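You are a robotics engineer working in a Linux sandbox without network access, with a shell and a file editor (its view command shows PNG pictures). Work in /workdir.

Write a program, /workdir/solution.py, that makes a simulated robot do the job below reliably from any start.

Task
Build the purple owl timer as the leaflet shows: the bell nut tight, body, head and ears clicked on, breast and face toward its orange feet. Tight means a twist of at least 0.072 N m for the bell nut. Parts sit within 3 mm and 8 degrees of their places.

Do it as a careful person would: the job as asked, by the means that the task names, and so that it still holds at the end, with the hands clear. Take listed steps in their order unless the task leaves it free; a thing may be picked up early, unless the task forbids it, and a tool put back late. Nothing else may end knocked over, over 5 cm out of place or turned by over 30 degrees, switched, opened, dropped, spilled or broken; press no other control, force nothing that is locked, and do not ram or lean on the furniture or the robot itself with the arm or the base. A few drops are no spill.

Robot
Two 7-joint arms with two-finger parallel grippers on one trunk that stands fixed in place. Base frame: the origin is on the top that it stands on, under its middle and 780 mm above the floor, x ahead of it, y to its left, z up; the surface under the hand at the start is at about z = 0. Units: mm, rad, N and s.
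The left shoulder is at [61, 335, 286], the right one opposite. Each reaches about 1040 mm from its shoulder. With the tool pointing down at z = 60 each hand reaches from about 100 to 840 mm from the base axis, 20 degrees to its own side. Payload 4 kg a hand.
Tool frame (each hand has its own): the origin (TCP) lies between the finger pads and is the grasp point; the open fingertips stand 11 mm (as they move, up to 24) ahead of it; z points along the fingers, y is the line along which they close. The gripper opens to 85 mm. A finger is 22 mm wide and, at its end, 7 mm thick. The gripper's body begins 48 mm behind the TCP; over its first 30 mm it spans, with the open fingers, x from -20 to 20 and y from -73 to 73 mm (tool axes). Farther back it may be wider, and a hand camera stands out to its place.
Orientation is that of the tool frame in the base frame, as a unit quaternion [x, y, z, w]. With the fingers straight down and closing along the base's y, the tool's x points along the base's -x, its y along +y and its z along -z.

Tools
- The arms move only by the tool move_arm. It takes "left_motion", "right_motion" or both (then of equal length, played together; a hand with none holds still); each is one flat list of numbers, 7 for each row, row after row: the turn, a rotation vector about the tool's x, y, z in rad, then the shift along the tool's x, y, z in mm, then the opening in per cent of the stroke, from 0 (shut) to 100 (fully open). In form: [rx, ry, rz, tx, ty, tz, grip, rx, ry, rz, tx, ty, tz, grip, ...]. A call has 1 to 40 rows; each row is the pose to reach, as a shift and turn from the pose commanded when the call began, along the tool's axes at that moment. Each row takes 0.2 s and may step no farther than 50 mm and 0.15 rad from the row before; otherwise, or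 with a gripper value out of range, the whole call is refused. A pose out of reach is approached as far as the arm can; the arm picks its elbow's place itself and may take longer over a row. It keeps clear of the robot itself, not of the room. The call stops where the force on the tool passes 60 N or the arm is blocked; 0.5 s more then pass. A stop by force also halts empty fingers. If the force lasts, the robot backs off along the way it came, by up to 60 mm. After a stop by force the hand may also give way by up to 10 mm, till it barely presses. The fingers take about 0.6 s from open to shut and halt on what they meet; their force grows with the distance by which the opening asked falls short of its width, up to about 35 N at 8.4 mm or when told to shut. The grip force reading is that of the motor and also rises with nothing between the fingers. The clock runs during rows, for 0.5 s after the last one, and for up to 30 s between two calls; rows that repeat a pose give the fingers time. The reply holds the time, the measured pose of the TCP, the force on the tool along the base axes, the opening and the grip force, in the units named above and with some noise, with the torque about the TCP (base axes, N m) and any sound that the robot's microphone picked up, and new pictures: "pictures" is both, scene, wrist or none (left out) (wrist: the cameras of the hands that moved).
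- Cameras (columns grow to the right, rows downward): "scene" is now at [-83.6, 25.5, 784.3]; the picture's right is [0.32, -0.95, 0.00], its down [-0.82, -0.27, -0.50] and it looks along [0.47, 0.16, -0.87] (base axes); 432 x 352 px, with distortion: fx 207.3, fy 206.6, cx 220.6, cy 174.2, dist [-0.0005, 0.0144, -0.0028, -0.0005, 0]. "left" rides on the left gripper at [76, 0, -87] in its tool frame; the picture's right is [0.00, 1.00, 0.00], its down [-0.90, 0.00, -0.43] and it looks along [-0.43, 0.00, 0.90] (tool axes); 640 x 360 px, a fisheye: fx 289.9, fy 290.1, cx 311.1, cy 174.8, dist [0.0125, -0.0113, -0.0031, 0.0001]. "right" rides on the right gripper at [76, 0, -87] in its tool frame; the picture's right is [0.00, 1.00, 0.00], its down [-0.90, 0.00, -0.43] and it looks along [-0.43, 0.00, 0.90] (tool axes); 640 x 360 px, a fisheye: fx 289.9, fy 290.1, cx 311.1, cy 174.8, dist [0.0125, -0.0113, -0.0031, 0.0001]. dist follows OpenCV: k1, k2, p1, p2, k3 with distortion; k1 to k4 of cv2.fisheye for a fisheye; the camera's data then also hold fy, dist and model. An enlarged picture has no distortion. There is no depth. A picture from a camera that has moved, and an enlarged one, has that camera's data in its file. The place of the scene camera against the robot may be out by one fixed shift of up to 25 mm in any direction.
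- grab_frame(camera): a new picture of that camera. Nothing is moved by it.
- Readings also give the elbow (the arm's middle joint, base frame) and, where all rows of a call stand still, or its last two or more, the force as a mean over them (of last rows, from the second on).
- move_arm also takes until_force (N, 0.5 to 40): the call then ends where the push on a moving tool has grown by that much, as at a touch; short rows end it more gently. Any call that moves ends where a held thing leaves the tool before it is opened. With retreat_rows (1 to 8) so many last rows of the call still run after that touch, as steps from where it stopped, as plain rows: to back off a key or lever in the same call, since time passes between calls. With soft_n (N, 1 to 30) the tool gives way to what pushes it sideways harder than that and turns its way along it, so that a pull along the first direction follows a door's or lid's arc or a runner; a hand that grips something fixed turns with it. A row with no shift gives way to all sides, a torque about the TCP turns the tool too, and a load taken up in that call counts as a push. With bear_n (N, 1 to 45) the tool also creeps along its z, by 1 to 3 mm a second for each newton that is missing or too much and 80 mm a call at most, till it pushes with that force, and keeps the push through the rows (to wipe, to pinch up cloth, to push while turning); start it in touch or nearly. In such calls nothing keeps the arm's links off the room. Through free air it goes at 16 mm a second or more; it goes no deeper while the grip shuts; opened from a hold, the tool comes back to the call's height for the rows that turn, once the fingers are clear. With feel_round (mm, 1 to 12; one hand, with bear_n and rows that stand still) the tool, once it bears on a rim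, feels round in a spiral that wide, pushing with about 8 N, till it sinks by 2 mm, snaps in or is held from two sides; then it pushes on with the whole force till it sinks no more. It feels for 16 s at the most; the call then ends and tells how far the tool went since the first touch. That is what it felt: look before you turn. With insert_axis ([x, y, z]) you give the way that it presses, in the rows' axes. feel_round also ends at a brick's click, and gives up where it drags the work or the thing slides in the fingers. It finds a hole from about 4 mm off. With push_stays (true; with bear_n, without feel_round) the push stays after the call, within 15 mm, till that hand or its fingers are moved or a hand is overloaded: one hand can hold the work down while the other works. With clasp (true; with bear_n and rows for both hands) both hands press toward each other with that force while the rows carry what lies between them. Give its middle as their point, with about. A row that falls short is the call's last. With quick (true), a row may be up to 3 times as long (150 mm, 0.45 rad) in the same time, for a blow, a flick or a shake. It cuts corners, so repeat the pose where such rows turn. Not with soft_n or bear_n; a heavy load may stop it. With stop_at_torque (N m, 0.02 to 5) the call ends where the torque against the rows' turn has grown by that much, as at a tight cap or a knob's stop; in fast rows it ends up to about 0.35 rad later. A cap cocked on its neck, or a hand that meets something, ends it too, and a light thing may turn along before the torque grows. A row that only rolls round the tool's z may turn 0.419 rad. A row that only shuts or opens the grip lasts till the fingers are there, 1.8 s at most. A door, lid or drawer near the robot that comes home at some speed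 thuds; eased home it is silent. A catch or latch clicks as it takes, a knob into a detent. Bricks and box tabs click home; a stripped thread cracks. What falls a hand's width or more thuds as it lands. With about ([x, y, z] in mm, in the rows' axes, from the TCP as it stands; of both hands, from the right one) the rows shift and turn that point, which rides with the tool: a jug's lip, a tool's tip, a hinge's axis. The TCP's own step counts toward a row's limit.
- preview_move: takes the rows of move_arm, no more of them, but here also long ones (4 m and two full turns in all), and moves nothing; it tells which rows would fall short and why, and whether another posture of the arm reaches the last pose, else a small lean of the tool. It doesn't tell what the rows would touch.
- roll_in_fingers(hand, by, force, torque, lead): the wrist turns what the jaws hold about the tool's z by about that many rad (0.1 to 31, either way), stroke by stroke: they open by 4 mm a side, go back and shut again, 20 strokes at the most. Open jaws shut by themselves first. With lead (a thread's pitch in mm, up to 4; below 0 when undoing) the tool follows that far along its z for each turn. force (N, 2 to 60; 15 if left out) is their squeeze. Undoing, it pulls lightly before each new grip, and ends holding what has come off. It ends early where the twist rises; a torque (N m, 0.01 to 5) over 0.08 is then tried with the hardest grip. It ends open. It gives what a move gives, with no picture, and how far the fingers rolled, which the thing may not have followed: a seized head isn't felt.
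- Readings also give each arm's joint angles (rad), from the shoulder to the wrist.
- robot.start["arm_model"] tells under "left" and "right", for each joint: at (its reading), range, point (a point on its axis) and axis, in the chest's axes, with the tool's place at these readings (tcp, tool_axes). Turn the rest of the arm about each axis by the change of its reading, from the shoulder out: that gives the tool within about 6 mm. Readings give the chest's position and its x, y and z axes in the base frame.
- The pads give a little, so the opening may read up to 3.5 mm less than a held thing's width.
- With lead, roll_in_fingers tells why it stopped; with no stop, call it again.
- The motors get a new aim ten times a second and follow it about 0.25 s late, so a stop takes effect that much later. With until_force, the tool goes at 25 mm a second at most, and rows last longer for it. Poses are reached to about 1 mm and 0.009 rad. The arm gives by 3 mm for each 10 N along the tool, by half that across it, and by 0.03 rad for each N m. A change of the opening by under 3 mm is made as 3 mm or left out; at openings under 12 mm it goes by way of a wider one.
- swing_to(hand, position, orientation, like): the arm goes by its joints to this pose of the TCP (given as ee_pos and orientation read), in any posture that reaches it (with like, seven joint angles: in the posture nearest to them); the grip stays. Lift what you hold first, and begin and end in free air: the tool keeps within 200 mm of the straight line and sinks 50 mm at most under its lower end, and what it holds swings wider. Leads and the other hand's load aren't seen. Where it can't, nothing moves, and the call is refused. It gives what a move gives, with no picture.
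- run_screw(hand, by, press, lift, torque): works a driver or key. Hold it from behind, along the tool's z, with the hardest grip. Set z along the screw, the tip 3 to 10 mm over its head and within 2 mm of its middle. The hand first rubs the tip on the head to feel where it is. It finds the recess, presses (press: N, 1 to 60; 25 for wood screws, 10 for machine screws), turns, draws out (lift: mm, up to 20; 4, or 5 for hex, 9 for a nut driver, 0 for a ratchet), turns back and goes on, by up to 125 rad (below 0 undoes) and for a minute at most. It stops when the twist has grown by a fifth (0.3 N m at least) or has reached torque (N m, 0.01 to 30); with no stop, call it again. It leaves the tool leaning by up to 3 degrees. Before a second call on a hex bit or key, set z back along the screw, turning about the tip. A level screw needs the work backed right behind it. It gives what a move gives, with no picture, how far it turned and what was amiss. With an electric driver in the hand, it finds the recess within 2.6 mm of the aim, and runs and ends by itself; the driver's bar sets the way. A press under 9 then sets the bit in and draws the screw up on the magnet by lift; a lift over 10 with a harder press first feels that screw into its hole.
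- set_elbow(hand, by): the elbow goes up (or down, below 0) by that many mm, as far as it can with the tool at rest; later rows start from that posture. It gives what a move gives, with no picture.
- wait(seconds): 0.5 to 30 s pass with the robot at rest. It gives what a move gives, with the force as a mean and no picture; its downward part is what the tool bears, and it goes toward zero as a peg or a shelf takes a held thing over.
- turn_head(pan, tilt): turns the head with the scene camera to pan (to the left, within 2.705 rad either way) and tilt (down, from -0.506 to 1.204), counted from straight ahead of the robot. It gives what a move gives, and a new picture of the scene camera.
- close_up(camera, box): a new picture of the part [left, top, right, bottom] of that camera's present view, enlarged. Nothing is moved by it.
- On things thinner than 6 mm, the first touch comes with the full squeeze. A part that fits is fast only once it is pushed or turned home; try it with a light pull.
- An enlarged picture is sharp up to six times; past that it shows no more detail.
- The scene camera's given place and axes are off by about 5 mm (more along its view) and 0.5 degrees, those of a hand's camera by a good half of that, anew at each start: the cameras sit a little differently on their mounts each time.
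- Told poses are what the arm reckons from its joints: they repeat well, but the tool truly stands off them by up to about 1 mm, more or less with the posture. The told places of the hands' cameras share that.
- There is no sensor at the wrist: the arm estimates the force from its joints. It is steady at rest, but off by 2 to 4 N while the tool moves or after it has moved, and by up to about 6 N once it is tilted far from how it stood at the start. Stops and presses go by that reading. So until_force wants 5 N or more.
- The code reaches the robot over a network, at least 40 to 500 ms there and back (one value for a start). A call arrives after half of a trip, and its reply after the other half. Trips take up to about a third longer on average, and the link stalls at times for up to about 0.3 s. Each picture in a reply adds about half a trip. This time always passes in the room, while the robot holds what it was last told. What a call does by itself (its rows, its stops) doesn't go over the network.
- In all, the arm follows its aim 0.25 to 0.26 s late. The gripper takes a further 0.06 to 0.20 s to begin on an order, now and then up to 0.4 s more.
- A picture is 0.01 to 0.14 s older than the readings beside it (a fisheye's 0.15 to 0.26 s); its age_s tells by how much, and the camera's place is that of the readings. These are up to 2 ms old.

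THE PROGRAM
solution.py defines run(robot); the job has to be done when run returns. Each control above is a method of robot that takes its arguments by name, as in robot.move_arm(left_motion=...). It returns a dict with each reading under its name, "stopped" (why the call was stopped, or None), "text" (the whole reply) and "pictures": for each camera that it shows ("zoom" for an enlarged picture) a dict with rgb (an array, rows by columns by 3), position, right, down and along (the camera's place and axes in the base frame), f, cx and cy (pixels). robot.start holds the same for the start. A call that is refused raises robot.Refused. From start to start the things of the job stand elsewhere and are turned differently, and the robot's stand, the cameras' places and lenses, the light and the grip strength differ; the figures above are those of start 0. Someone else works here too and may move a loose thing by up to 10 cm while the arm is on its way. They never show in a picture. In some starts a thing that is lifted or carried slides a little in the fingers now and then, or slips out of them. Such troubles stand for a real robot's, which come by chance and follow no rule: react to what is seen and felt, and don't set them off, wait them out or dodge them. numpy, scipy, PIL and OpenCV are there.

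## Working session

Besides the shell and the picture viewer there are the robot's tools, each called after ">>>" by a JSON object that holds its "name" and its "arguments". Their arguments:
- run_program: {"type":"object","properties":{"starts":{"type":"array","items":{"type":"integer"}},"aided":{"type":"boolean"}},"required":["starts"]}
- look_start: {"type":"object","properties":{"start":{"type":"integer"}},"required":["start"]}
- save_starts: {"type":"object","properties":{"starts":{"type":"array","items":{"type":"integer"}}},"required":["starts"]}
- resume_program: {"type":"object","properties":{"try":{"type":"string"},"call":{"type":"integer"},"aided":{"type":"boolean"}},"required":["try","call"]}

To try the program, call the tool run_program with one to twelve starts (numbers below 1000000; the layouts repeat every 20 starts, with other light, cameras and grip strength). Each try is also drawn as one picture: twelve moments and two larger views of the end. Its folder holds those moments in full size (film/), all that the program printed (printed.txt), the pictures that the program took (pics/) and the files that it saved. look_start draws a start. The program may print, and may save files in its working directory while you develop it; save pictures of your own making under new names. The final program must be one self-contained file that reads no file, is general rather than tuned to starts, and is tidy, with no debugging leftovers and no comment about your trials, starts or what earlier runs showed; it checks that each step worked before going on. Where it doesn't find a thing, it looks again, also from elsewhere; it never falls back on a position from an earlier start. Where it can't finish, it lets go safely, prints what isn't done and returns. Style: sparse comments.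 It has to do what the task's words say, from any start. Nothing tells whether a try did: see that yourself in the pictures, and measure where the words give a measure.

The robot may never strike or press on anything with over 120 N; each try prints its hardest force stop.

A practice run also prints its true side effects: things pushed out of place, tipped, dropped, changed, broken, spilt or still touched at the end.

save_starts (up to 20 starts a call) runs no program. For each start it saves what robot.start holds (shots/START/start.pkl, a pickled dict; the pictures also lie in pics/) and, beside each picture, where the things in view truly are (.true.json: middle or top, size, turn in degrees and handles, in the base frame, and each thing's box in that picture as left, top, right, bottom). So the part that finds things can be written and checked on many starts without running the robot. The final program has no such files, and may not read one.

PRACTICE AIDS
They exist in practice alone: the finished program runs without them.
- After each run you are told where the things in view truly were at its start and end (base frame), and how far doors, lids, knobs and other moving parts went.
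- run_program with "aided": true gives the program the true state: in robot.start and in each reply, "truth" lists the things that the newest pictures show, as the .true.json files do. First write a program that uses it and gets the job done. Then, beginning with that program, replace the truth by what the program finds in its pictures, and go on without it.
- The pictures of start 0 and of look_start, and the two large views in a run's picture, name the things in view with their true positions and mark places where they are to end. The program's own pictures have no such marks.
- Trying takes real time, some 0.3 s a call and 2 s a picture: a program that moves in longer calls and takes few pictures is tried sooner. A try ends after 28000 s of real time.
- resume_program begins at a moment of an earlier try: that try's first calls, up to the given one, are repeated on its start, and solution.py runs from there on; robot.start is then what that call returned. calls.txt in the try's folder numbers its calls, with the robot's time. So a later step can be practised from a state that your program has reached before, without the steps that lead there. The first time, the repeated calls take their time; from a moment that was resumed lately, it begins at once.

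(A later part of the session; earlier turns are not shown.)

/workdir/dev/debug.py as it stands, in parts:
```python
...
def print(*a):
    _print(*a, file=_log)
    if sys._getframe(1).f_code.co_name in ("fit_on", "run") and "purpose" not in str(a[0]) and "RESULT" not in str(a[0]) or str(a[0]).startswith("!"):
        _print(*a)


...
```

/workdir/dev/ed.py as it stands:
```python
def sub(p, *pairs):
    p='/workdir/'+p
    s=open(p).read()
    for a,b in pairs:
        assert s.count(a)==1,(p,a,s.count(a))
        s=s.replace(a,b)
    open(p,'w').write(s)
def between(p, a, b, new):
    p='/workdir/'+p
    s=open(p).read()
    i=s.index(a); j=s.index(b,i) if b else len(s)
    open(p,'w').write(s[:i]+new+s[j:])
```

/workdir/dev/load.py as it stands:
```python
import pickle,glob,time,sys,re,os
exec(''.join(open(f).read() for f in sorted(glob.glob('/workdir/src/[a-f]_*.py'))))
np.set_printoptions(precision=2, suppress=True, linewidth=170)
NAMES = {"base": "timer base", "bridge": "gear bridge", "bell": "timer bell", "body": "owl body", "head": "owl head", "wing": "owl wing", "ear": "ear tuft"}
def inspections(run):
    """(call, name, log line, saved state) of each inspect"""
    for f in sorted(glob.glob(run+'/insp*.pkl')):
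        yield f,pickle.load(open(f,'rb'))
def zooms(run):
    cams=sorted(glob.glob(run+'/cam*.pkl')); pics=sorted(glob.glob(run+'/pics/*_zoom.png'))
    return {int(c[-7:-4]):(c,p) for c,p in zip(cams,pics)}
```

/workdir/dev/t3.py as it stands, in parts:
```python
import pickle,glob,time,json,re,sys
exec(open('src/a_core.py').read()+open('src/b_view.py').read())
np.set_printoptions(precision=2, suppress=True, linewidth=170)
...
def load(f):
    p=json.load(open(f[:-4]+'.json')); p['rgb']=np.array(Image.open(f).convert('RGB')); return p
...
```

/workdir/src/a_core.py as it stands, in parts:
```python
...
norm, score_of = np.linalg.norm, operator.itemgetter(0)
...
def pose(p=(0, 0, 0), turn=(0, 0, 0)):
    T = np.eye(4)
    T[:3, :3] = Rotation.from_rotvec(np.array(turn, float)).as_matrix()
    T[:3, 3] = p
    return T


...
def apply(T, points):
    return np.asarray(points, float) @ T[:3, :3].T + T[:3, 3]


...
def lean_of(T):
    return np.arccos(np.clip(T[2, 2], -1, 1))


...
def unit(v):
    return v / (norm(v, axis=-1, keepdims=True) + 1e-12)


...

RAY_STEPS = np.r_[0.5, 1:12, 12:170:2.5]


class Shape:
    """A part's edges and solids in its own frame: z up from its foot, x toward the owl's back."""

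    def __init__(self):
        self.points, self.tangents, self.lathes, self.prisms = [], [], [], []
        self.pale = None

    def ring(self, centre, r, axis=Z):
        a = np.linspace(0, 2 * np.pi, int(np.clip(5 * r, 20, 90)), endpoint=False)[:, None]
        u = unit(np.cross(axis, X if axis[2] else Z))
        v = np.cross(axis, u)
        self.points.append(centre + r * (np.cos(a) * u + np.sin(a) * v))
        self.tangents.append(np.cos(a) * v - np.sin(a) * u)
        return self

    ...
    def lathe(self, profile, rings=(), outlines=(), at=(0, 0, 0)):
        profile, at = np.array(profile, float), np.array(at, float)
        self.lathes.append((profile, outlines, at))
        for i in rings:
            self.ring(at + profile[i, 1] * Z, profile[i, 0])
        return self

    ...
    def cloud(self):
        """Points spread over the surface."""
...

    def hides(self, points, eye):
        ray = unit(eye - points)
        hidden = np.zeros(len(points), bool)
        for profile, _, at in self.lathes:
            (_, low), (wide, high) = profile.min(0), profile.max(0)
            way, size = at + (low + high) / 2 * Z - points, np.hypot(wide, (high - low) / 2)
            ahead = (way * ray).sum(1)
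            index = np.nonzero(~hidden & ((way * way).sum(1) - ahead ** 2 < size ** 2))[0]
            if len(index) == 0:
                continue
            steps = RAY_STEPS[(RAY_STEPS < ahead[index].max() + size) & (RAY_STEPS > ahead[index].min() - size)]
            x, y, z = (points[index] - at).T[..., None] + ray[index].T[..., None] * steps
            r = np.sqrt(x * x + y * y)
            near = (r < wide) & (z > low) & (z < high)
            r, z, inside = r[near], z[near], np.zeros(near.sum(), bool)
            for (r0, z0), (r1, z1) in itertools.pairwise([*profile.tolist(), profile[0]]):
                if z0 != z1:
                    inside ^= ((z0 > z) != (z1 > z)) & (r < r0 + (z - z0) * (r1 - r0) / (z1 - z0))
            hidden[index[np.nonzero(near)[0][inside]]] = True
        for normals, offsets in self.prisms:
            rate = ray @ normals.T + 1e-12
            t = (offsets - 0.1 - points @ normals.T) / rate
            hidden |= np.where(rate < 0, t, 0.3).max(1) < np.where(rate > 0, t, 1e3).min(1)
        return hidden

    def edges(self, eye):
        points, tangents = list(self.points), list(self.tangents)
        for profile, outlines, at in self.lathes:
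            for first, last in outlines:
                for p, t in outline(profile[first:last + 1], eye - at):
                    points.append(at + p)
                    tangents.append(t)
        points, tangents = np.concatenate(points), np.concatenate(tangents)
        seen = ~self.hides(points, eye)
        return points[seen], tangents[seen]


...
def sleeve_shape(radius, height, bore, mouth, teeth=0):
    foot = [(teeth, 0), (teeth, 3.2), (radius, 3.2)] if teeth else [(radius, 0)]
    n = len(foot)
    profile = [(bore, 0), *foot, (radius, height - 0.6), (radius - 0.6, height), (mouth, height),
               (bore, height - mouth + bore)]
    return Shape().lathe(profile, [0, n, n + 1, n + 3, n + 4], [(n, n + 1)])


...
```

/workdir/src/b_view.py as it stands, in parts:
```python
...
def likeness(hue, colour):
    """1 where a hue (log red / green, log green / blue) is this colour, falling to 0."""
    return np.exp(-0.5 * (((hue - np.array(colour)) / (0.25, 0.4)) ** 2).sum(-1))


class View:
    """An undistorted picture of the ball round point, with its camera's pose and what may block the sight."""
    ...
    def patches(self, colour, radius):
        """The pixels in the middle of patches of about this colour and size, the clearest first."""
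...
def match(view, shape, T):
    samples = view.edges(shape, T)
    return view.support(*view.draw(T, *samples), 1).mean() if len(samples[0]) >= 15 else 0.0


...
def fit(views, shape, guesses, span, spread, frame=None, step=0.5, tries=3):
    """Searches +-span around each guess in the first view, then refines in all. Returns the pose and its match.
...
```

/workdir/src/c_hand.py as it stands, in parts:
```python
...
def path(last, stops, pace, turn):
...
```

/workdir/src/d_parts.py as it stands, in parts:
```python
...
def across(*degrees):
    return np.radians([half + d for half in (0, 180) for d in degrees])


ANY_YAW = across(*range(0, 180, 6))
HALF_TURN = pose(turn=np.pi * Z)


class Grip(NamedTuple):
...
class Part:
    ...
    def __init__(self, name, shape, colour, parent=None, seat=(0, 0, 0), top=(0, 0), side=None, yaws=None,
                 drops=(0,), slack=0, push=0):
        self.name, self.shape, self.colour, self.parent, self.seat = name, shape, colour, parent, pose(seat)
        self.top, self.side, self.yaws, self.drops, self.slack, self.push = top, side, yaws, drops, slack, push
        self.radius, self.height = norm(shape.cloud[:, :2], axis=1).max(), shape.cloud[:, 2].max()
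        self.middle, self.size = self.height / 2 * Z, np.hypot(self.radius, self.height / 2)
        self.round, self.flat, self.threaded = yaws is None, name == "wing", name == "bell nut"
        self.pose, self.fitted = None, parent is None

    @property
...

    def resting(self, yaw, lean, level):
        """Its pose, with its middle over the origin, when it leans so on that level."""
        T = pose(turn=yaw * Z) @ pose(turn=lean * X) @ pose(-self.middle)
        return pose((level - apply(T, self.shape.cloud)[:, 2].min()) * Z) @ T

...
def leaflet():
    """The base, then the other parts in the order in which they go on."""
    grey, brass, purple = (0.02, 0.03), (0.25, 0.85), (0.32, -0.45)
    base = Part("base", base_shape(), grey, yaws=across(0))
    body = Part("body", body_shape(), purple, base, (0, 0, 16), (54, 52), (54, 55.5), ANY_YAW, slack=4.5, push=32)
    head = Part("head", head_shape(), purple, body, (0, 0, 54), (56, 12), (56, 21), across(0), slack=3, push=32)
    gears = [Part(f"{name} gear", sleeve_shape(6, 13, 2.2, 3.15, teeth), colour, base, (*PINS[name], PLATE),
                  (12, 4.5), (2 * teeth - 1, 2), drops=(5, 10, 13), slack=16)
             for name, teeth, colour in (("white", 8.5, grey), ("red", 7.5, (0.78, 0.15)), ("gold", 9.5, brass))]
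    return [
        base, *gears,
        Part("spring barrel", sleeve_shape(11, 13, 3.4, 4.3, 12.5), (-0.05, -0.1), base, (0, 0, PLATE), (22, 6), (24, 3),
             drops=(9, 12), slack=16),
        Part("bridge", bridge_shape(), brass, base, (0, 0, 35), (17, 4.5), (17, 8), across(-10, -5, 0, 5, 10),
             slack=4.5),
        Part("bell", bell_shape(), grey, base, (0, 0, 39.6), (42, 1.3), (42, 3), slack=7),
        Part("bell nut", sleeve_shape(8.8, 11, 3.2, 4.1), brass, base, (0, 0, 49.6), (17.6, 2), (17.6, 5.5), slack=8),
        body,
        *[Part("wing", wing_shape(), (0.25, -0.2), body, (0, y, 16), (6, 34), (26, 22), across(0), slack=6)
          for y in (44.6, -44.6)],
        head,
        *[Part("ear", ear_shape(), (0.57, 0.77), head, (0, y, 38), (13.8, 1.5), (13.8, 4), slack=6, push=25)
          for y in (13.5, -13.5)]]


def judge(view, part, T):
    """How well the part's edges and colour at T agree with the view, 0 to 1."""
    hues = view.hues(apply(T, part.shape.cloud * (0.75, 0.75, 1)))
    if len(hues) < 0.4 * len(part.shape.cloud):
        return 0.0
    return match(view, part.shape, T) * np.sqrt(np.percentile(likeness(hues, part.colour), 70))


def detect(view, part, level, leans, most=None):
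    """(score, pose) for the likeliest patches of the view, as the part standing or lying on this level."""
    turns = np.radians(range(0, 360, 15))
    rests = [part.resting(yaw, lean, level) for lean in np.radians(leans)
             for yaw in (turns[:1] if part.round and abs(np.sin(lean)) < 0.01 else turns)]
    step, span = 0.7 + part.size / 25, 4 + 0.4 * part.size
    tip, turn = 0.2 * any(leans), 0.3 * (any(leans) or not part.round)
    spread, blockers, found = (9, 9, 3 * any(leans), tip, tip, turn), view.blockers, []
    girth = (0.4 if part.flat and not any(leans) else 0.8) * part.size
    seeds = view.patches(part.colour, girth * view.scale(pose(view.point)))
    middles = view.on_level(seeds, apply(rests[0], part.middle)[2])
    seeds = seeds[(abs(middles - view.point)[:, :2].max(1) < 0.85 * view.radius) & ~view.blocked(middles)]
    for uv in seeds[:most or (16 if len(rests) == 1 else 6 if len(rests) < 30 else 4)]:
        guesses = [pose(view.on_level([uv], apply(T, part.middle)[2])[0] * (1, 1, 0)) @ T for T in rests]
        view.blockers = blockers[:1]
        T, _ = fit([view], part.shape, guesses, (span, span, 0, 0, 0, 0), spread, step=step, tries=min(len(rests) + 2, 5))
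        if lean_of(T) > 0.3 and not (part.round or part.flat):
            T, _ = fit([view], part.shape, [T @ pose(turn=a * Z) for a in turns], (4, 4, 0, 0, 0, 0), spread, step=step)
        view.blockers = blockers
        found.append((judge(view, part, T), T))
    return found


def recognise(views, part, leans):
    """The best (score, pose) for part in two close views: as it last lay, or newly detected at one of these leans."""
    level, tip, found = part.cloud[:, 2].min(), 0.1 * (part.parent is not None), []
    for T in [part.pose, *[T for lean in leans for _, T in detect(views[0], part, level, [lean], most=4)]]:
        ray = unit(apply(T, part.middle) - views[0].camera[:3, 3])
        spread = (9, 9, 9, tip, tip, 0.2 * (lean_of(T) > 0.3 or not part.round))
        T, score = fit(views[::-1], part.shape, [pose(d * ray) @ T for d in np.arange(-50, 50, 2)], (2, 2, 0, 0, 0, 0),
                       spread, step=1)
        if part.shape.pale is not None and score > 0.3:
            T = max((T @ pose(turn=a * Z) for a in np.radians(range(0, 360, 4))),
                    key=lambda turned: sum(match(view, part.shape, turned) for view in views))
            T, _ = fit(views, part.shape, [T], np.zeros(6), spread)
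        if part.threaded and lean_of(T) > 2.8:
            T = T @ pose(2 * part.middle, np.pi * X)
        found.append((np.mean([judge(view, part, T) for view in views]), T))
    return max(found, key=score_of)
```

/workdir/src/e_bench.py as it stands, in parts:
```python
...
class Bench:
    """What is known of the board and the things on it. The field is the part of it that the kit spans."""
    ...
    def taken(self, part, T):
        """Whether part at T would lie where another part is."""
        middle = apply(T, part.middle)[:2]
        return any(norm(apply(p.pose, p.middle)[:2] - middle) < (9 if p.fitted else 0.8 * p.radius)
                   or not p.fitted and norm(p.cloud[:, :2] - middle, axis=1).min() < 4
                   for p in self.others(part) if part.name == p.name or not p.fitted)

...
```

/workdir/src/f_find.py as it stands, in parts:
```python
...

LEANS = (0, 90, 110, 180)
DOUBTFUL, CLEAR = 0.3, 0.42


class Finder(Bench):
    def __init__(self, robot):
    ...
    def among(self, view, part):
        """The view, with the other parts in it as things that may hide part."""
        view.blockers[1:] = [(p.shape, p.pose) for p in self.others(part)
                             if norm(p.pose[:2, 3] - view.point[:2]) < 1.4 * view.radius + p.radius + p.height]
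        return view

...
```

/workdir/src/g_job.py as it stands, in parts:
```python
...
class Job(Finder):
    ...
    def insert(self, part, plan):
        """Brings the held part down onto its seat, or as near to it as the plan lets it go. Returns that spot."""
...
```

View /tmp/m.png

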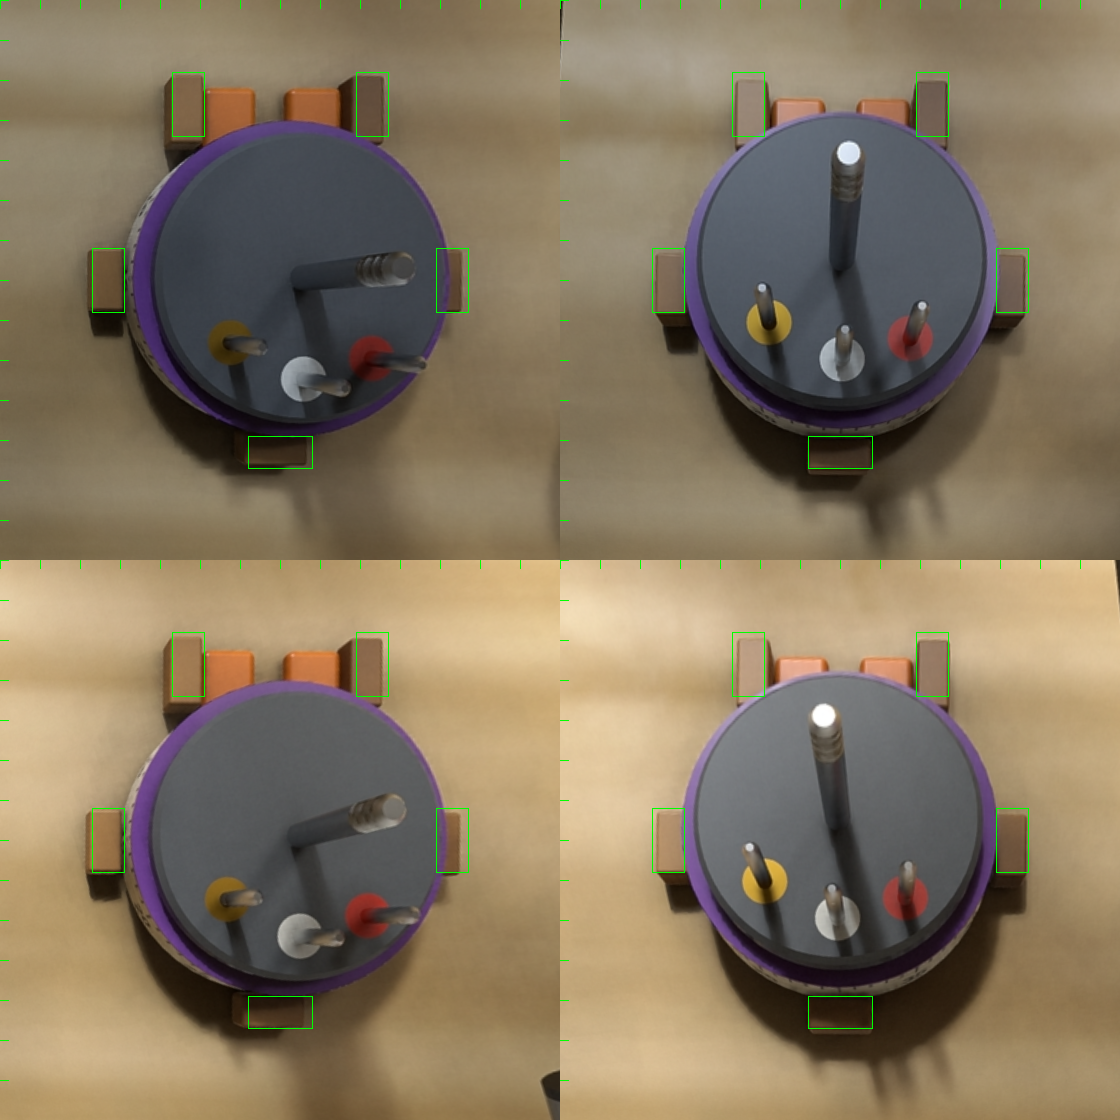

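```bash
cd /workdir && cp -r src /tmp/src_021 && python - <<'EOF'
import sys; sys.path.insert(0, "dev")
from ed import *
sub("src/a_core.py",
('''RAY_STEPS = np.r_[0.5, 1:12, 12:170:2.5]

''', '''RAY_STEPS = np.r_[0.5, 1:12, 12:170:2.5]


def enclosed(profile, r, z):
    inside = np.zeros(len(r), bool)
    for (r0, z0), (r1, z1) in itertools.pairwise([*profile.tolist(), profile[0]]):
        if z0 != z1:
            inside ^= ((z0 > z) != (z1 > z)) & (r < r0 + (z - z0) * (r1 - r0) / (z1 - z0))
    return inside

'''),
('''            r, z, inside = r[near], z[near], np.zeros(near.sum(), bool)
            for (r0, z0), (r1, z1) in itertools.pairwise([*profile.tolist(), profile[0]]):
                if z0 != z1:
                    inside ^= ((z0 > z) != (z1 > z)) & (r < r0 + (z - z0) * (r1 - r0) / (z1 - z0))
            hidden[index[np.nonzero(near)[0][inside]]] = True
''', '''            hidden[index[np.nonzero(near)[0][enclosed(profile, r[near], z[near])]]] = True
'''),
('''        self.pale = None

''', '''        self.pale = self.teeth = None

'''),
('''    def hides(self, points, eye):
''', '''    def share_inside(self, points):
        return sum(enclosed(profile, norm((points - at)[:, :2], axis=1), points[:, 2] - at[2]).mean()
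                   for profile, _, at in self.lathes)

    def hides(self, points, eye):
'''),
('''        points, tangents = list(self.points), list(self.tangents)
        for profile, outlines''', '''        points, tangents = list(self.points), list(self.tangents)
        if self.teeth and abs(unit(eye)[2]) < 0.7:
            points, tangents = points + self.teeth.points, tangents + self.teeth.tangents
        for profile, outlines'''),
('''    return Shape().lathe(profile, [0, n, n + 1, n + 3, n + 4], [(n, n + 1)])
''', '''    s = Shape().lathe(profile, [0, n, n + 1, n + 3, n + 4], [(n, n + 1)])
    if teeth:
        s.teeth = Shape().ring(0 * Z, teeth).ring(3.2 * Z, teeth)
    return s
'''))
sub("src/d_parts.py",
('''                 drops=(0,), slack=0, push=0):
''', '''                 drops=(0,), slack=0, push=0, underside=None):
'''),
('''        self.pose, self.fitted = None, parent is None
''', '''        self.leans = (0, 90, 110) if name in ("wing", "ear", "bell nut") else (0, 90, 110, 180)
        self.underside = underside or colour
        self.pose, self.fitted = None, parent is None
'''),
('''    def resting(self, yaw''', '''    def shows(self, T):
        return self.underside if lean_of(T) > 2.3 else self.colour

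    def resting(self, yaw'''),
('''             drops=(9, 12), slack=16),''', '''             drops=(9, 12), slack=16, underside=brass),'''),
("likeness(hues, part.colour), 70", "likeness(hues, part.shows(T)), 70"),
("view.patches(part.colour,", "view.patches(part.shows(rests[0]),"))
EOF
cat > dev/replay.py <<'EOF'
exec(open("/workdir/dev/load.py").read())
from multiprocessing import Pool
def setup(f, name=None):
    d = pickle.load(open("/workdir/runs/" + f, "rb"))
    job = Finder.__new__(Finder); Bench.__init__(job)
    for p, T, fitted in zip(job.parts, d["poses"], d["fitted"]):
        p.pose, p.fitted = T, fitted
    job.board, job.field, job.fixtures = d["board"], d["field"], d["fixtures"]
    part = job.parts[d["index"]] if name is None else next(p for p in job.parts if p.name == name)
    t = min([t for t in d["truth"] if t["name"] == NAMES.get(part.name, part.name)] or [None], key=lambda t: t and norm(np.array(t["centre"]) - d["views"][0][4]))
    if name:
        job.parts[d["index"]].pose = None
        part.pose = pose(np.array(t["centre"]) - part.middle + (2, -2, 0))
    views = [job.among(View(dict(p, rgb=cv2.imdecode(p["rgb"], 1)), c, tool, w, point if name is None else np.array(t["centre"]), r), part) for p, c, tool, w, point, r in d["views"]]
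    return job, part, views, t, d
def one(case):
    f, *name = case.split(":")
    job, part, views, t, d = setup(f, *name)
    if part is job.base: return ""
    out, t0 = [], time.process_time()
    def spy(view, p, T, j=judge):
        s = j(view, p, T)
        if sys._getframe(2).f_code.co_name == "recognise" or sys._getframe(1).f_code.co_name == "recognise": out.append((s, T))
        return s
    g = globals(); old = g["judge"]; g["judge"] = spy
    s, T = recognise(views, part, part.leans)
    g["judge"] = old
    hyp = [((a[0] + b[0]) / 2, a[1]) for a, b in zip(out[::2], out[1::2])]
    best = [max([h for h, P in hyp if lo <= np.degrees(lean_of(P)) < hi] or [0]) for lo, hi in ((0, 45), (45, 140), (140, 181))]
    off = apply(T, part.middle) - t["centre"] if t else np.full(3, 999)
    good = norm(off) < (6 if part.name != "bridge" else 13) and abs(np.degrees(lean_of(T)) - t["tilt"]) < 10
    return f"{'ok ' if good else 'BAD'} {case[9:]:32s} {part.name:14s} tilt {t and t['tilt']} got {s:.2f} lean {np.degrees(lean_of(T)):.0f} off {off.round(0)} by class {np.round(best, 2)} taken {job.taken(part, T)} {time.process_time() - t0:.1f}s"
if __name__ == "__main__":
    cases = sys.argv[1:] or [l.split()[0] for l in open("/tmp/index.txt") if "THERE" in l] + ["021_start128/insp4685.pkl:spring barrel", "021_start128/insp337.pkl:spring barrel"]
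    with Pool(2) as pool:
        for line in pool.imap(one, cases):
            if line: print(line, flush=True)
EOF
time python dev/replay.py > /tmp/replay1.txt; grep -v "^ok .*tilt 0 " /tmp/replay1.txt; grep "^ok .*tilt 0 " /tmp/replay1.txt | awk '{$1="";print}' | sed 's/off \[[^]]*\]//' | cut -c1-110
```

```text
BAD 128/insp3812.pkl                 bell nut       tilt 180 got 0.42 lean 1 off [-0.  1. -1.] by class [0.42 0.33 0.  ] taken False 1.0s
BAD 128/insp3851.pkl                 bell nut       tilt 174 got 0.51 lean 8 off [-0.  1. -1.] by class [0.28 0.25 0.  ] taken False 2.9s
BAD 128/insp3941.pkl                 bell nut       tilt 174 got 0.43 lean 9 off [ 0.  1. -1.] by class [0.36 0.25 0.  ] taken False 3.8s
BAD 128/insp4053.pkl                 bell nut       tilt 173 got 0.43 lean 9 off [ 1.  1. -1.] by class [0.24 0.27 0.  ] taken False 2.7s
BAD 128/insp4335.pkl                 bell nut       tilt 174 got 0.48 lean 7 off [ 0.  1. -1.] by class [0.26 0.25 0.  ] taken False 3.4s
ok  128/insp4462.pkl                 wing           tilt 90 got 0.57 lean 88 off [-0.  1. -1.] by class [0.16 0.57 0.  ] taken False 2.9s
ok  128/insp4479.pkl                 wing           tilt 90 got 0.53 lean 92 off [ 0.  1. -1.] by class [0.14 0.57 0.  ] taken False 1.6s
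BAD 128/insp4567.pkl                 wing           tilt 68 got 0.30 lean 1 off [15.  0. 31.] by class [0.3  0.21 0.3 ] taken False 2.4s
BAD 129/insp424.pkl                  body           tilt 109 got 0.12 lean 174 off [ 9.  3. 32.] by class [0.16 0.18 0.12] taken False 3.9s
BAD 130/insp159.pkl                  red gear       tilt 0 got 0.63 lean 175 off [ 2. -1. -3.] by class [0.58 0.22 0.63] taken False 3.2s
BAD 130/insp176.pkl                  red gear       tilt 0 got 0.65 lean 177 off [ 1. -1. -3.] by class [0.49 0.48 0.65] taken False 1.9s
BAD 130/insp227.pkl                  red gear       tilt 0 got 0.69 lean 178 off [ 2. -1. -3.] by class [0.55 0.39 0.69] taken False 1.2s
BAD 130/insp295.pkl                  red gear       tilt 98 got 0.19 lean 81 off [-2.  1. -6.] by class [0.16 0.47 0.21] taken False 3.1s
ok  130/insp402.pkl                  red gear       tilt 98 got 0.34 lean 96 off [ 0.  1. -2.] by class [0.23 0.34 0.19] taken False 3.1s
ok  130/insp428.pkl                  red gear       tilt 98 got 0.31 lean 95 off [ 2. -0. -2.] by class [0.24 0.31 0.21] taken False 1.3s
BAD 130/insp601.pkl                  gold gear      tilt 0 got 0.18 lean 84 off [-18. -32. -22.] by class [0.19 0.19 0.34] taken False 3.0s
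ok  130/insp4449.pkl                 spring barrel  tilt 20 got 0.62 lean 14 off [ 1. -1. -2.] by class [0.62 0.3  0.13] taken False 1.7s
BAD 130/insp4681.pkl                 bridge         tilt 26 got 0.17 lean 1 off [ 18. -12.  21.] by class [0.17 0.21 0.  ] taken False 3.0s
BAD 130/insp5290.pkl                 bell nut       tilt 180 got 0.50 lean 1 off [ 2. -1. -3.] by class [0.5  0.37 0.  ] taken False 1.9s
ok  130/insp5533.pkl                 body           tilt 109 got 0.66 lean 109 off [ 2. -0. -1.] by class [0.12 0.66 0.12] taken False 4.6s
BAD 130/insp5589.pkl                 body           tilt 109 got 0.22 lean 110 off [ -1.  -7. -19.] by class [0.17 0.23 0.18] taken False 5.5s
BAD 130/insp5615.pkl                 body           tilt 109 got 0.20 lean 178 off [  3.   3. -10.] by class [0.23 0.21 0.2 ] taken False 3.8s
BAD 130/insp5716.pkl                 body           tilt 21 got 0.20 lean 1 off [ 2. -4. -4.] by class [0.24 0.21 0.16] taken False 4.7s
ok  131/insp202.pkl                  gold gear      tilt 109 got 0.41 lean 108 off [-0.  0. -0.] by class [0.22 0.41 0.2 ] taken False 1.4s
ok  131/insp285.pkl                  gold gear      tilt 109 got 0.42 lean 109 off [-0.  0. -1.] by class [0.3  0.42 0.16] taken False 1.3s
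ok  131/insp302.pkl                  gold gear      tilt 109 got 0.43 lean 108 off [-0.  0.  0.] by class [0.33 0.43 0.2 ] taken False 1.3s
ok  131/insp559.pkl                  gold gear      tilt 109 got 0.40 lean 108 off [-0.  0. -0.] by class [0.28 0.4  0.22] taken False 1.3s
ok  131/insp1173.pkl                 head           tilt 94 got 0.38 lean 90 off [ 0.  3. -3.] by class [0.24 0.38 0.17] taken False 5.7s
ok  131/insp1340.pkl                 head           tilt 94 got 0.53 lean 94 off [-3.  0.  1.] by class [0.38 0.53 0.24] taken False 7.0s
ok  131/insp1459.pkl                 head           tilt 94 got 0.51 lean 94 off [-3. -0.  1.] by class [0.36 0.51 0.28] taken False 7.8s
ok  131/insp1476.pkl                 head           tilt 94 got 0.53 lean 94 off [-4. -0.  0.] by class [0.37 0.53 0.26] taken False 7.3s
ok  132/insp171.pkl                  gold gear      tilt 109 got 0.43 lean 110 off [1. 0. 0.] by class [0.27 0.43 0.18] taken False 2.6s
ok  132/insp193.pkl                  gold gear      tilt 109 got 0.40 lean 109 off [-0.  1. -0.] by class [0.24 0.4  0.23] taken False 1.8s
ok  132/insp251.pkl                  gold gear      tilt 109 got 0.41 lean 110 off [ 0.  2. -0.] by class [0.21 0.41 0.21] taken False 1.8s
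BAD 132/insp268.pkl                  gold gear      tilt 109 got 0.24 lean 177 off [-3. -4. -5.] by class [0.21 0.26 0.24] taken False 1.7s
ok  132/insp585.pkl                  gold gear      tilt 109 got 0.21 lean 100 off [-0. -1. -1.] by class [0.21 0.24 0.19] taken False 1.9s
BAD 132/insp1210.pkl                 head           tilt 163 got 0.37 lean 178 off [-3.  1.  1.] by class [0.31 0.32 0.37] taken False 6.6s
ok  132/insp1456.pkl                 head           tilt 175 got 0.50 lean 176 off [-2.  2.  0.] by class [0.37 0.47 0.5 ] taken False 8.8s
BAD 132/insp1479.pkl                 head           tilt 99 got 0.27 lean 4 off [3. 2. 3.] by class [0.28 0.32 0.27] taken False 4.8s
ok  132/insp1537.pkl                 head           tilt 94 got 0.44 lean 95 off [4. 1. 1.] by class [0.32 0.44 0.28] taken False 5.2s
ok  132/insp1554.pkl                 head           tilt 94 got 0.53 lean 94 off [4. 1. 0.] by class [0.24 0.53 0.26] taken False 11.1s
ok  132/insp1571.pkl                 head           tilt 94 got 0.51 lean 94 off [4. 1. 1.] by class [0.35 0.51 0.28] taken False 7.5s
ok  132/insp1588.pkl                 head           tilt 94 got 0.51 lean 94 off [ 4.  2. -0.] by class [0.36 0.51 0.28] taken False 6.9s
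ok  132/insp1622.pkl                 head           tilt 94 got 0.53 lean 94 off [4. 1. 1.] by class [0.33 0.53 0.28] taken False 6.2s
BAD 133/insp145.pkl                  red gear       tilt 0 got 0.14 lean 176 off [15. 13. 46.] by class [0.48 0.48 0.14] taken False 0.6s
ok  133/insp710.pkl                  gold gear      tilt 109 got 0.39 lean 108 off [0. 1. 1.] by class [0.18 0.41 0.22] taken False 1.7s
ok  133/insp731.pkl                  gold gear      tilt 109 got 0.38 lean 108 off [0. 1. 1.] by class [0.27 0.38 0.17] taken False 1.5s
ok  133/insp748.pkl                  gold gear      tilt 109 got 0.36 lean 109 off [-1.  2.  0.] by class [0.23 0.36 0.26] taken False 1.5s
ok  133/insp850.pkl                  gold gear      tilt 109 got 0.37 lean 109 off [-0.  1.  0.] by class [0.26 0.37 0.2 ] taken False 1.6s
BAD 133/insp1202.pkl                 bell nut       tilt 180 got 0.47 lean 2 off [-0. -0. -1.] by class [0.43 0.41 0.  ] taken False 3.2s
BAD 133/insp1242.pkl                 bell nut       tilt 180 got 0.13 lean 88 off [ 24. -15. -21.] by class [0.29 0.21 0.  ] taken False 2.8s
BAD 133/insp1464.pkl                 bell nut       tilt 180 got 0.50 lean 1 off [0. 1. 1.] by class [0.5  0.26 0.  ] taken False 4.8s
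ok  128/insp4685.pkl:spring barrel   spring barrel  tilt 180 got 0.55 lean 176 off [-0.  1. -3.] by class [0.13 0.34 0.42] taken False 5.8s
ok  128/insp337.pkl:spring barrel    spring barrel  tilt 180 got 0.47 lean 178 off [ 0. -0. -3.] by class [0.14 0.36 0.47] taken False 3.9s
 128/insp076.pkl white gear tilt 0 got 0.58 lean 1  by class [0.58 0.37 0.35] taken False 2.2s
 128/insp4368.pkl body tilt 0 got 0.71 lean 0  by class [0.71 0.21 0.22] taken False 4.5s
 128/insp4409.pkl body tilt 0 got 0.67 lean 0  by class [0.67 0.21 0.17] taken False 4.9s
 128/insp4528.pkl wing tilt 0 got 0.66 lean 1  by class [0.42 0. 0. ] taken False 1.4s
 129/insp076.pkl white gear tilt 0 got 0.61 lean 0  by class [0.61 0.27 0.47] taken False 3.0s
 129/insp123.pkl red gear tilt 0 got 0.62 lean 1  by class [0.62 0.48 0.44] taken False 1.2s
 129/insp226.pkl bridge tilt 0 got 0.65 lean 1  by class [0.65 0.29 0.33] taken False 2.7s
 129/insp291.pkl bell nut tilt 0 got 0.49 lean 0  by class [0.47 0.35 0. ] taken False 0.9s
 129/insp326.pkl body tilt 0 got 0.64 lean 0  by class [0.64 0.21 0.19] taken False 6.0s
 130/insp076.pkl white gear tilt 0 got 0.60 lean 2  by class [0.6 0.37 0.51] taken False 1.9s
 130/insp099.pkl white gear tilt 0 got 0.62 lean 2  by class [0.62 0.17 0.53] taken False 3.0s
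 130/insp461.pkl red gear tilt 0 got 0.56 lean 4  by class [0.56 0.52 0.39] taken False 1.5s
 130/insp572.pkl gold gear tilt 0 got 0.60 lean 0  by class [0.6 0.24 0.38] taken False 1.2s
 130/insp4891.pkl bell tilt 0 got 0.53 lean 1  by class [0.53 0.29 0.33] taken False 2.6s
 130/insp5217.pkl bell nut tilt 0 got 0.43 lean 1  by class [0.43 0.31 0. ] taken False 0.9s
 130/insp5249.pkl bell nut tilt 0 got 0.50 lean 1  by class [0.5 0.28 0. ] taken False 3.1s
 130/insp5552.pkl body tilt 0 got 0.64 lean 1  by class [0.64 0.18 0.15] taken False 7.6s
 131/insp076.pkl white gear tilt 0 got 0.56 lean 1  by class [0.56 0.22 0.53] taken False 4.4s
 131/insp135.pkl red gear tilt 0 got 0.55 lean 1  by class [0.55 0.2 0.42] taken False 2.0s
 131/insp624.pkl spring barrel tilt 0 got 0.74 lean 1  by class [0.74 0.16 0.42] taken False 3.5s
 131/insp671.pkl bridge tilt 0 got 0.68 lean 0  by class [0.68 0.27 0.42] taken False 2.7s
 131/insp745.pkl body tilt 0 got 0.68 lean 0  by class [0.68 0.24 0.16] taken False 6.5s
 131/insp786.pkl body tilt 0 got 0.66 lean 0  by class [0.66 0. 0. ] taken False 1.3s
 131/insp838.pkl wing tilt 0 got 0.67 lean 1  by class [0.67 0.48 0. ] taken False 2.6s
 131/insp885.pkl wing tilt 0 got 0.65 lean 1  by class [0.65 0.16 0. ] taken False 2.5s
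 131/insp1094.pkl head tilt 0 got 0.56 lean 0  by class [0.56 0.4 0.45] taken False 11.9s
 132/insp077.pkl white gear tilt 0 got 0.57 lean 3  by class [0.57 0.19 0.54] taken False 3.1s
 132/insp124.pkl red gear tilt 0 got 0.55 lean 4  by class [0.55 0.48 0.36] taken False 1.7s
 132/insp855.pkl bridge tilt 0 got 0.58 lean 1  by class [0.58 0.32 0.41] taken False 3.5s
 132/insp942.pkl bell nut tilt 0 got 0.50 lean 0  by class [0.5 0.37 0. ] taken False 1.9s
 132/insp975.pkl body tilt 0 got 0.68 lean 0  by class [0.68 0.24 0.22] taken False 5.8s
 132/insp1007.pkl body tilt 0 got 0.68 lean 0  by class [0.68 0.19 0.14] taken False 7.6s
 132/insp1059.pkl wing tilt 0 got 0.63 lean 0  by class [0.63 0.25 0. ] taken False 2.0s
 132/insp1106.pkl wing tilt 0 got 0.71 lean 1  by class [0.71 0.21 0. ] taken False 3.7s
 132/insp1131.pkl head tilt 0 got 0.55 lean 0  by class [0.55 0.41 0.43] taken False 8.9s
 133/insp076.pkl white gear tilt 0 got 0.54 lean 3  by class [0.54 0.29 0.38] taken False 3.4s
 133/insp1086.pkl spring barrel tilt 0 got 0.67 lean 1  by class [0.67 0.31 0.15] taken False 1.7s
 133/insp1134.pkl bridge tilt 0 got 0.64 lean 0  by class [0.64 0.32 0.4 ] taken False 2.7s
 133/insp1961.pkl body tilt 0 got 0.65 lean 0  by class [0.65 0.24 0.18] taken False 5.3s
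 133/insp1993.pkl body tilt 0 got 0.64 lean 0  by class [0.64 0.22 0.1 ] taken False 6.3s
 133/insp2045.pkl wing tilt 0 got 0.65 lean 1  by class [0.65 0.22 0. ] taken False 2.1s
 133/insp2099.pkl wing tilt 0 got 0.61 lean 1  by class [0.61 0.27 0. ] taken False 2.5s
 133/insp2161.pkl head tilt 0 got 0.56 lean 1  by class [0.56 0.45 0.46] taken False 9.4s
 133/insp2214.pkl ear tilt 0 got 0.55 lean 1  by class [0.43 0.34 0.56] taken False 1.1s
real	3m5.473s
user	6m2.412s
sys	0m0.806s
```

```bash
cd /workdir && python - <<'EOF'
import sys; sys.path.insert(0, "dev")
from ed import *
between("src/d_parts.py", "def recognise(", None, '''def confirm(views, part, T):
    """(score, pose) for a guess from the first view, once the second has told how far off it is."""
    ray, tip = unit(apply(T, part.middle) - views[0].camera[:3, 3]), 0.1 * (part.parent is not None)
    spread = (9, 9, 9, tip, tip, 0.2 * (lean_of(T) > 0.3 or not part.round))
    T, score = fit(views[::-1], part.shape, [pose(d * ray) @ T for d in np.arange(-50, 50, 2)], (2, 2, 0, 0, 0, 0),
                   spread, step=1)
    if part.shape.pale is not None and score > DOUBTFUL:
        T = max((T @ pose(turn=a * Z) for a in np.radians(range(0, 360, 4))),
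                key=lambda turned: sum(match(view, part.shape, turned) for view in views))
        T, _ = fit(views, part.shape, [T], np.zeros(6), spread)
    if part.threaded and T[:3, 2] @ part.pose[:3, 2] < 0:  # its two ends look alike
        T = T @ part.flip
    return np.mean([judge(view, part, T) for view in views]), T


def recognise(views, part):
    """The best (score, pose) for part in two close views. A clear match with it standing comes first."""
    level, found = part.cloud[:, 2].min(), [confirm(views, part, part.pose)]
    for lean in part.leans:
        for pair in (views, views[::-1]):
            found += [confirm(pair, part, T) for _, T in detect(pair[0], part, level, [lean], most=3)]
            standing = [(score, T) for score, T in found if score > CLEAR and lean_of(T) < 0.3]
            if standing:
                return max(standing, key=score_of)
    return max(found, key=score_of)
''')
sub("src/d_parts.py",
('''HALF_TURN = pose(turn=np.pi * Z)
''', '''HALF_TURN = pose(turn=np.pi * Z)
DOUBTFUL, CLEAR = 0.3, 0.42
'''),
('''        self.leans = (0, 90, 110) if name in ("wing", "ear", "bell nut") else (0, 90, 110, 180)
        self.underside = underside or colour
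''', '''        self.leans, self.underside, self.flip = leans, underside or colour, pose(2 * self.middle, np.pi * X)
'''),
("push=0, underside=None):", "push=0, leans=(0, 100, 180), underside=None):"),
('grey, yaws=across(0))', 'grey, yaws=across(0), leans=(0,))'),
("(17.6, 2), (17.6, 5.5), slack=8),", "(17.6, 2), (17.6, 5.5),\n             slack=8, leans=(0, 90)),"),
("(26, 22), across(0), slack=6)", "(26, 22), across(0),\n               slack=6, leans=(0, 90))"),
("(13.8, 4), slack=6, push=25)", "(13.8, 4),\n               slack=6, push=25, leans=(0, 90, 115))"),
("ANY_YAW, slack=4.5, push=32)", "ANY_YAW,\n                slack=4.5, push=32, leans=(0, 90, 110, 180))"),
("across(0), slack=3, push=32)", "across(0),\n                slack=3, push=32, leans=(0, 95, 170))"),
("drops=(5, 10, 13), slack=16)", "drops=(5, 10, 13), slack=16, leans=(0, 98, 109, 180))"))
sub("src/f_find.py", ('''LEANS = (0, 90, 110, 180)
DOUBTFUL, CLEAR = 0.3, 0.42


''', ''))
sub("src/a_core.py", ("s.teeth = Shape().ring(0 * Z, teeth).ring(3.2 * Z, teeth)", "s.teeth = eval(os.environ['TEETH'])"))
sub("dev/replay.py", ("recognise(views, part, part.leans)", "recognise(views, part)"),
 ('sys._getframe(2).f_code.co_name == "recognise" or sys._getframe(1).f_code.co_name == "recognise"', '"confirm" in (sys._getframe(2).f_code.co_name, sys._getframe(1).f_code.co_name)'))
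EOF
C=$(grep THERE /tmp/index.txt | grep -E "gear THERE .*, (98|109)\)" | awk '{print $1}')
for T in "None" "Shape().ring(0*Z,teeth-0.8).ring(3.2*Z,teeth-0.8)" "Shape().ring(0*Z,teeth-0.4)"; do echo "== $T"; TEETH="$T" python dev/replay.py $C | cut -c1-130; done
```

```text
== None
== Shape().ring(0*Z,teeth-0.8).ring(3.2*Z,teeth-0.8)
== Shape().ring(0*Z,teeth-0.4)Traceback (most recent call last):
  File "/workdir/dev/replay.py", line 1, in <module>
    exec(open("/workdir/dev/load.py").read())
    ~~~~^^^^^^^^^^^^^^^^^^^^^^^^^^^^^^^^^^^^^
  File "<string>", line 2, in <module>
  File "<string>", line 969, in <module>
  File "<string>", line 1066, in Finder
NameError: name 'LEANS' is not defined
Traceback (most recent call last):
  File "/workdir/dev/replay.py", line 1, in <module>
    exec(open("/workdir/dev/load.py").read())
    ~~~~^^^^^^^^^^^^^^^^^^^^^^^^^^^^^^^^^^^^^
  File "<string>", line 2, in <module>
  File "<string>", line 969, in <module>
  File "<string>", line 1066, in Finder
NameError: name 'LEANS' is not defined
Traceback (most recent call last):
  File "/workdir/dev/replay.py", line 1, in <module>
    exec(open("/workdir/dev/load.py").read())
    ~~~~^^^^^^^^^^^^^^^^^^^^^^^^^^^^^^^^^^^^^
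  File "<string>", line 2, in <module>
  File "<string>", line 969, in <module>
  File "<string>", line 1066, in Finder
NameError: name 'LEANS' is not defined
```

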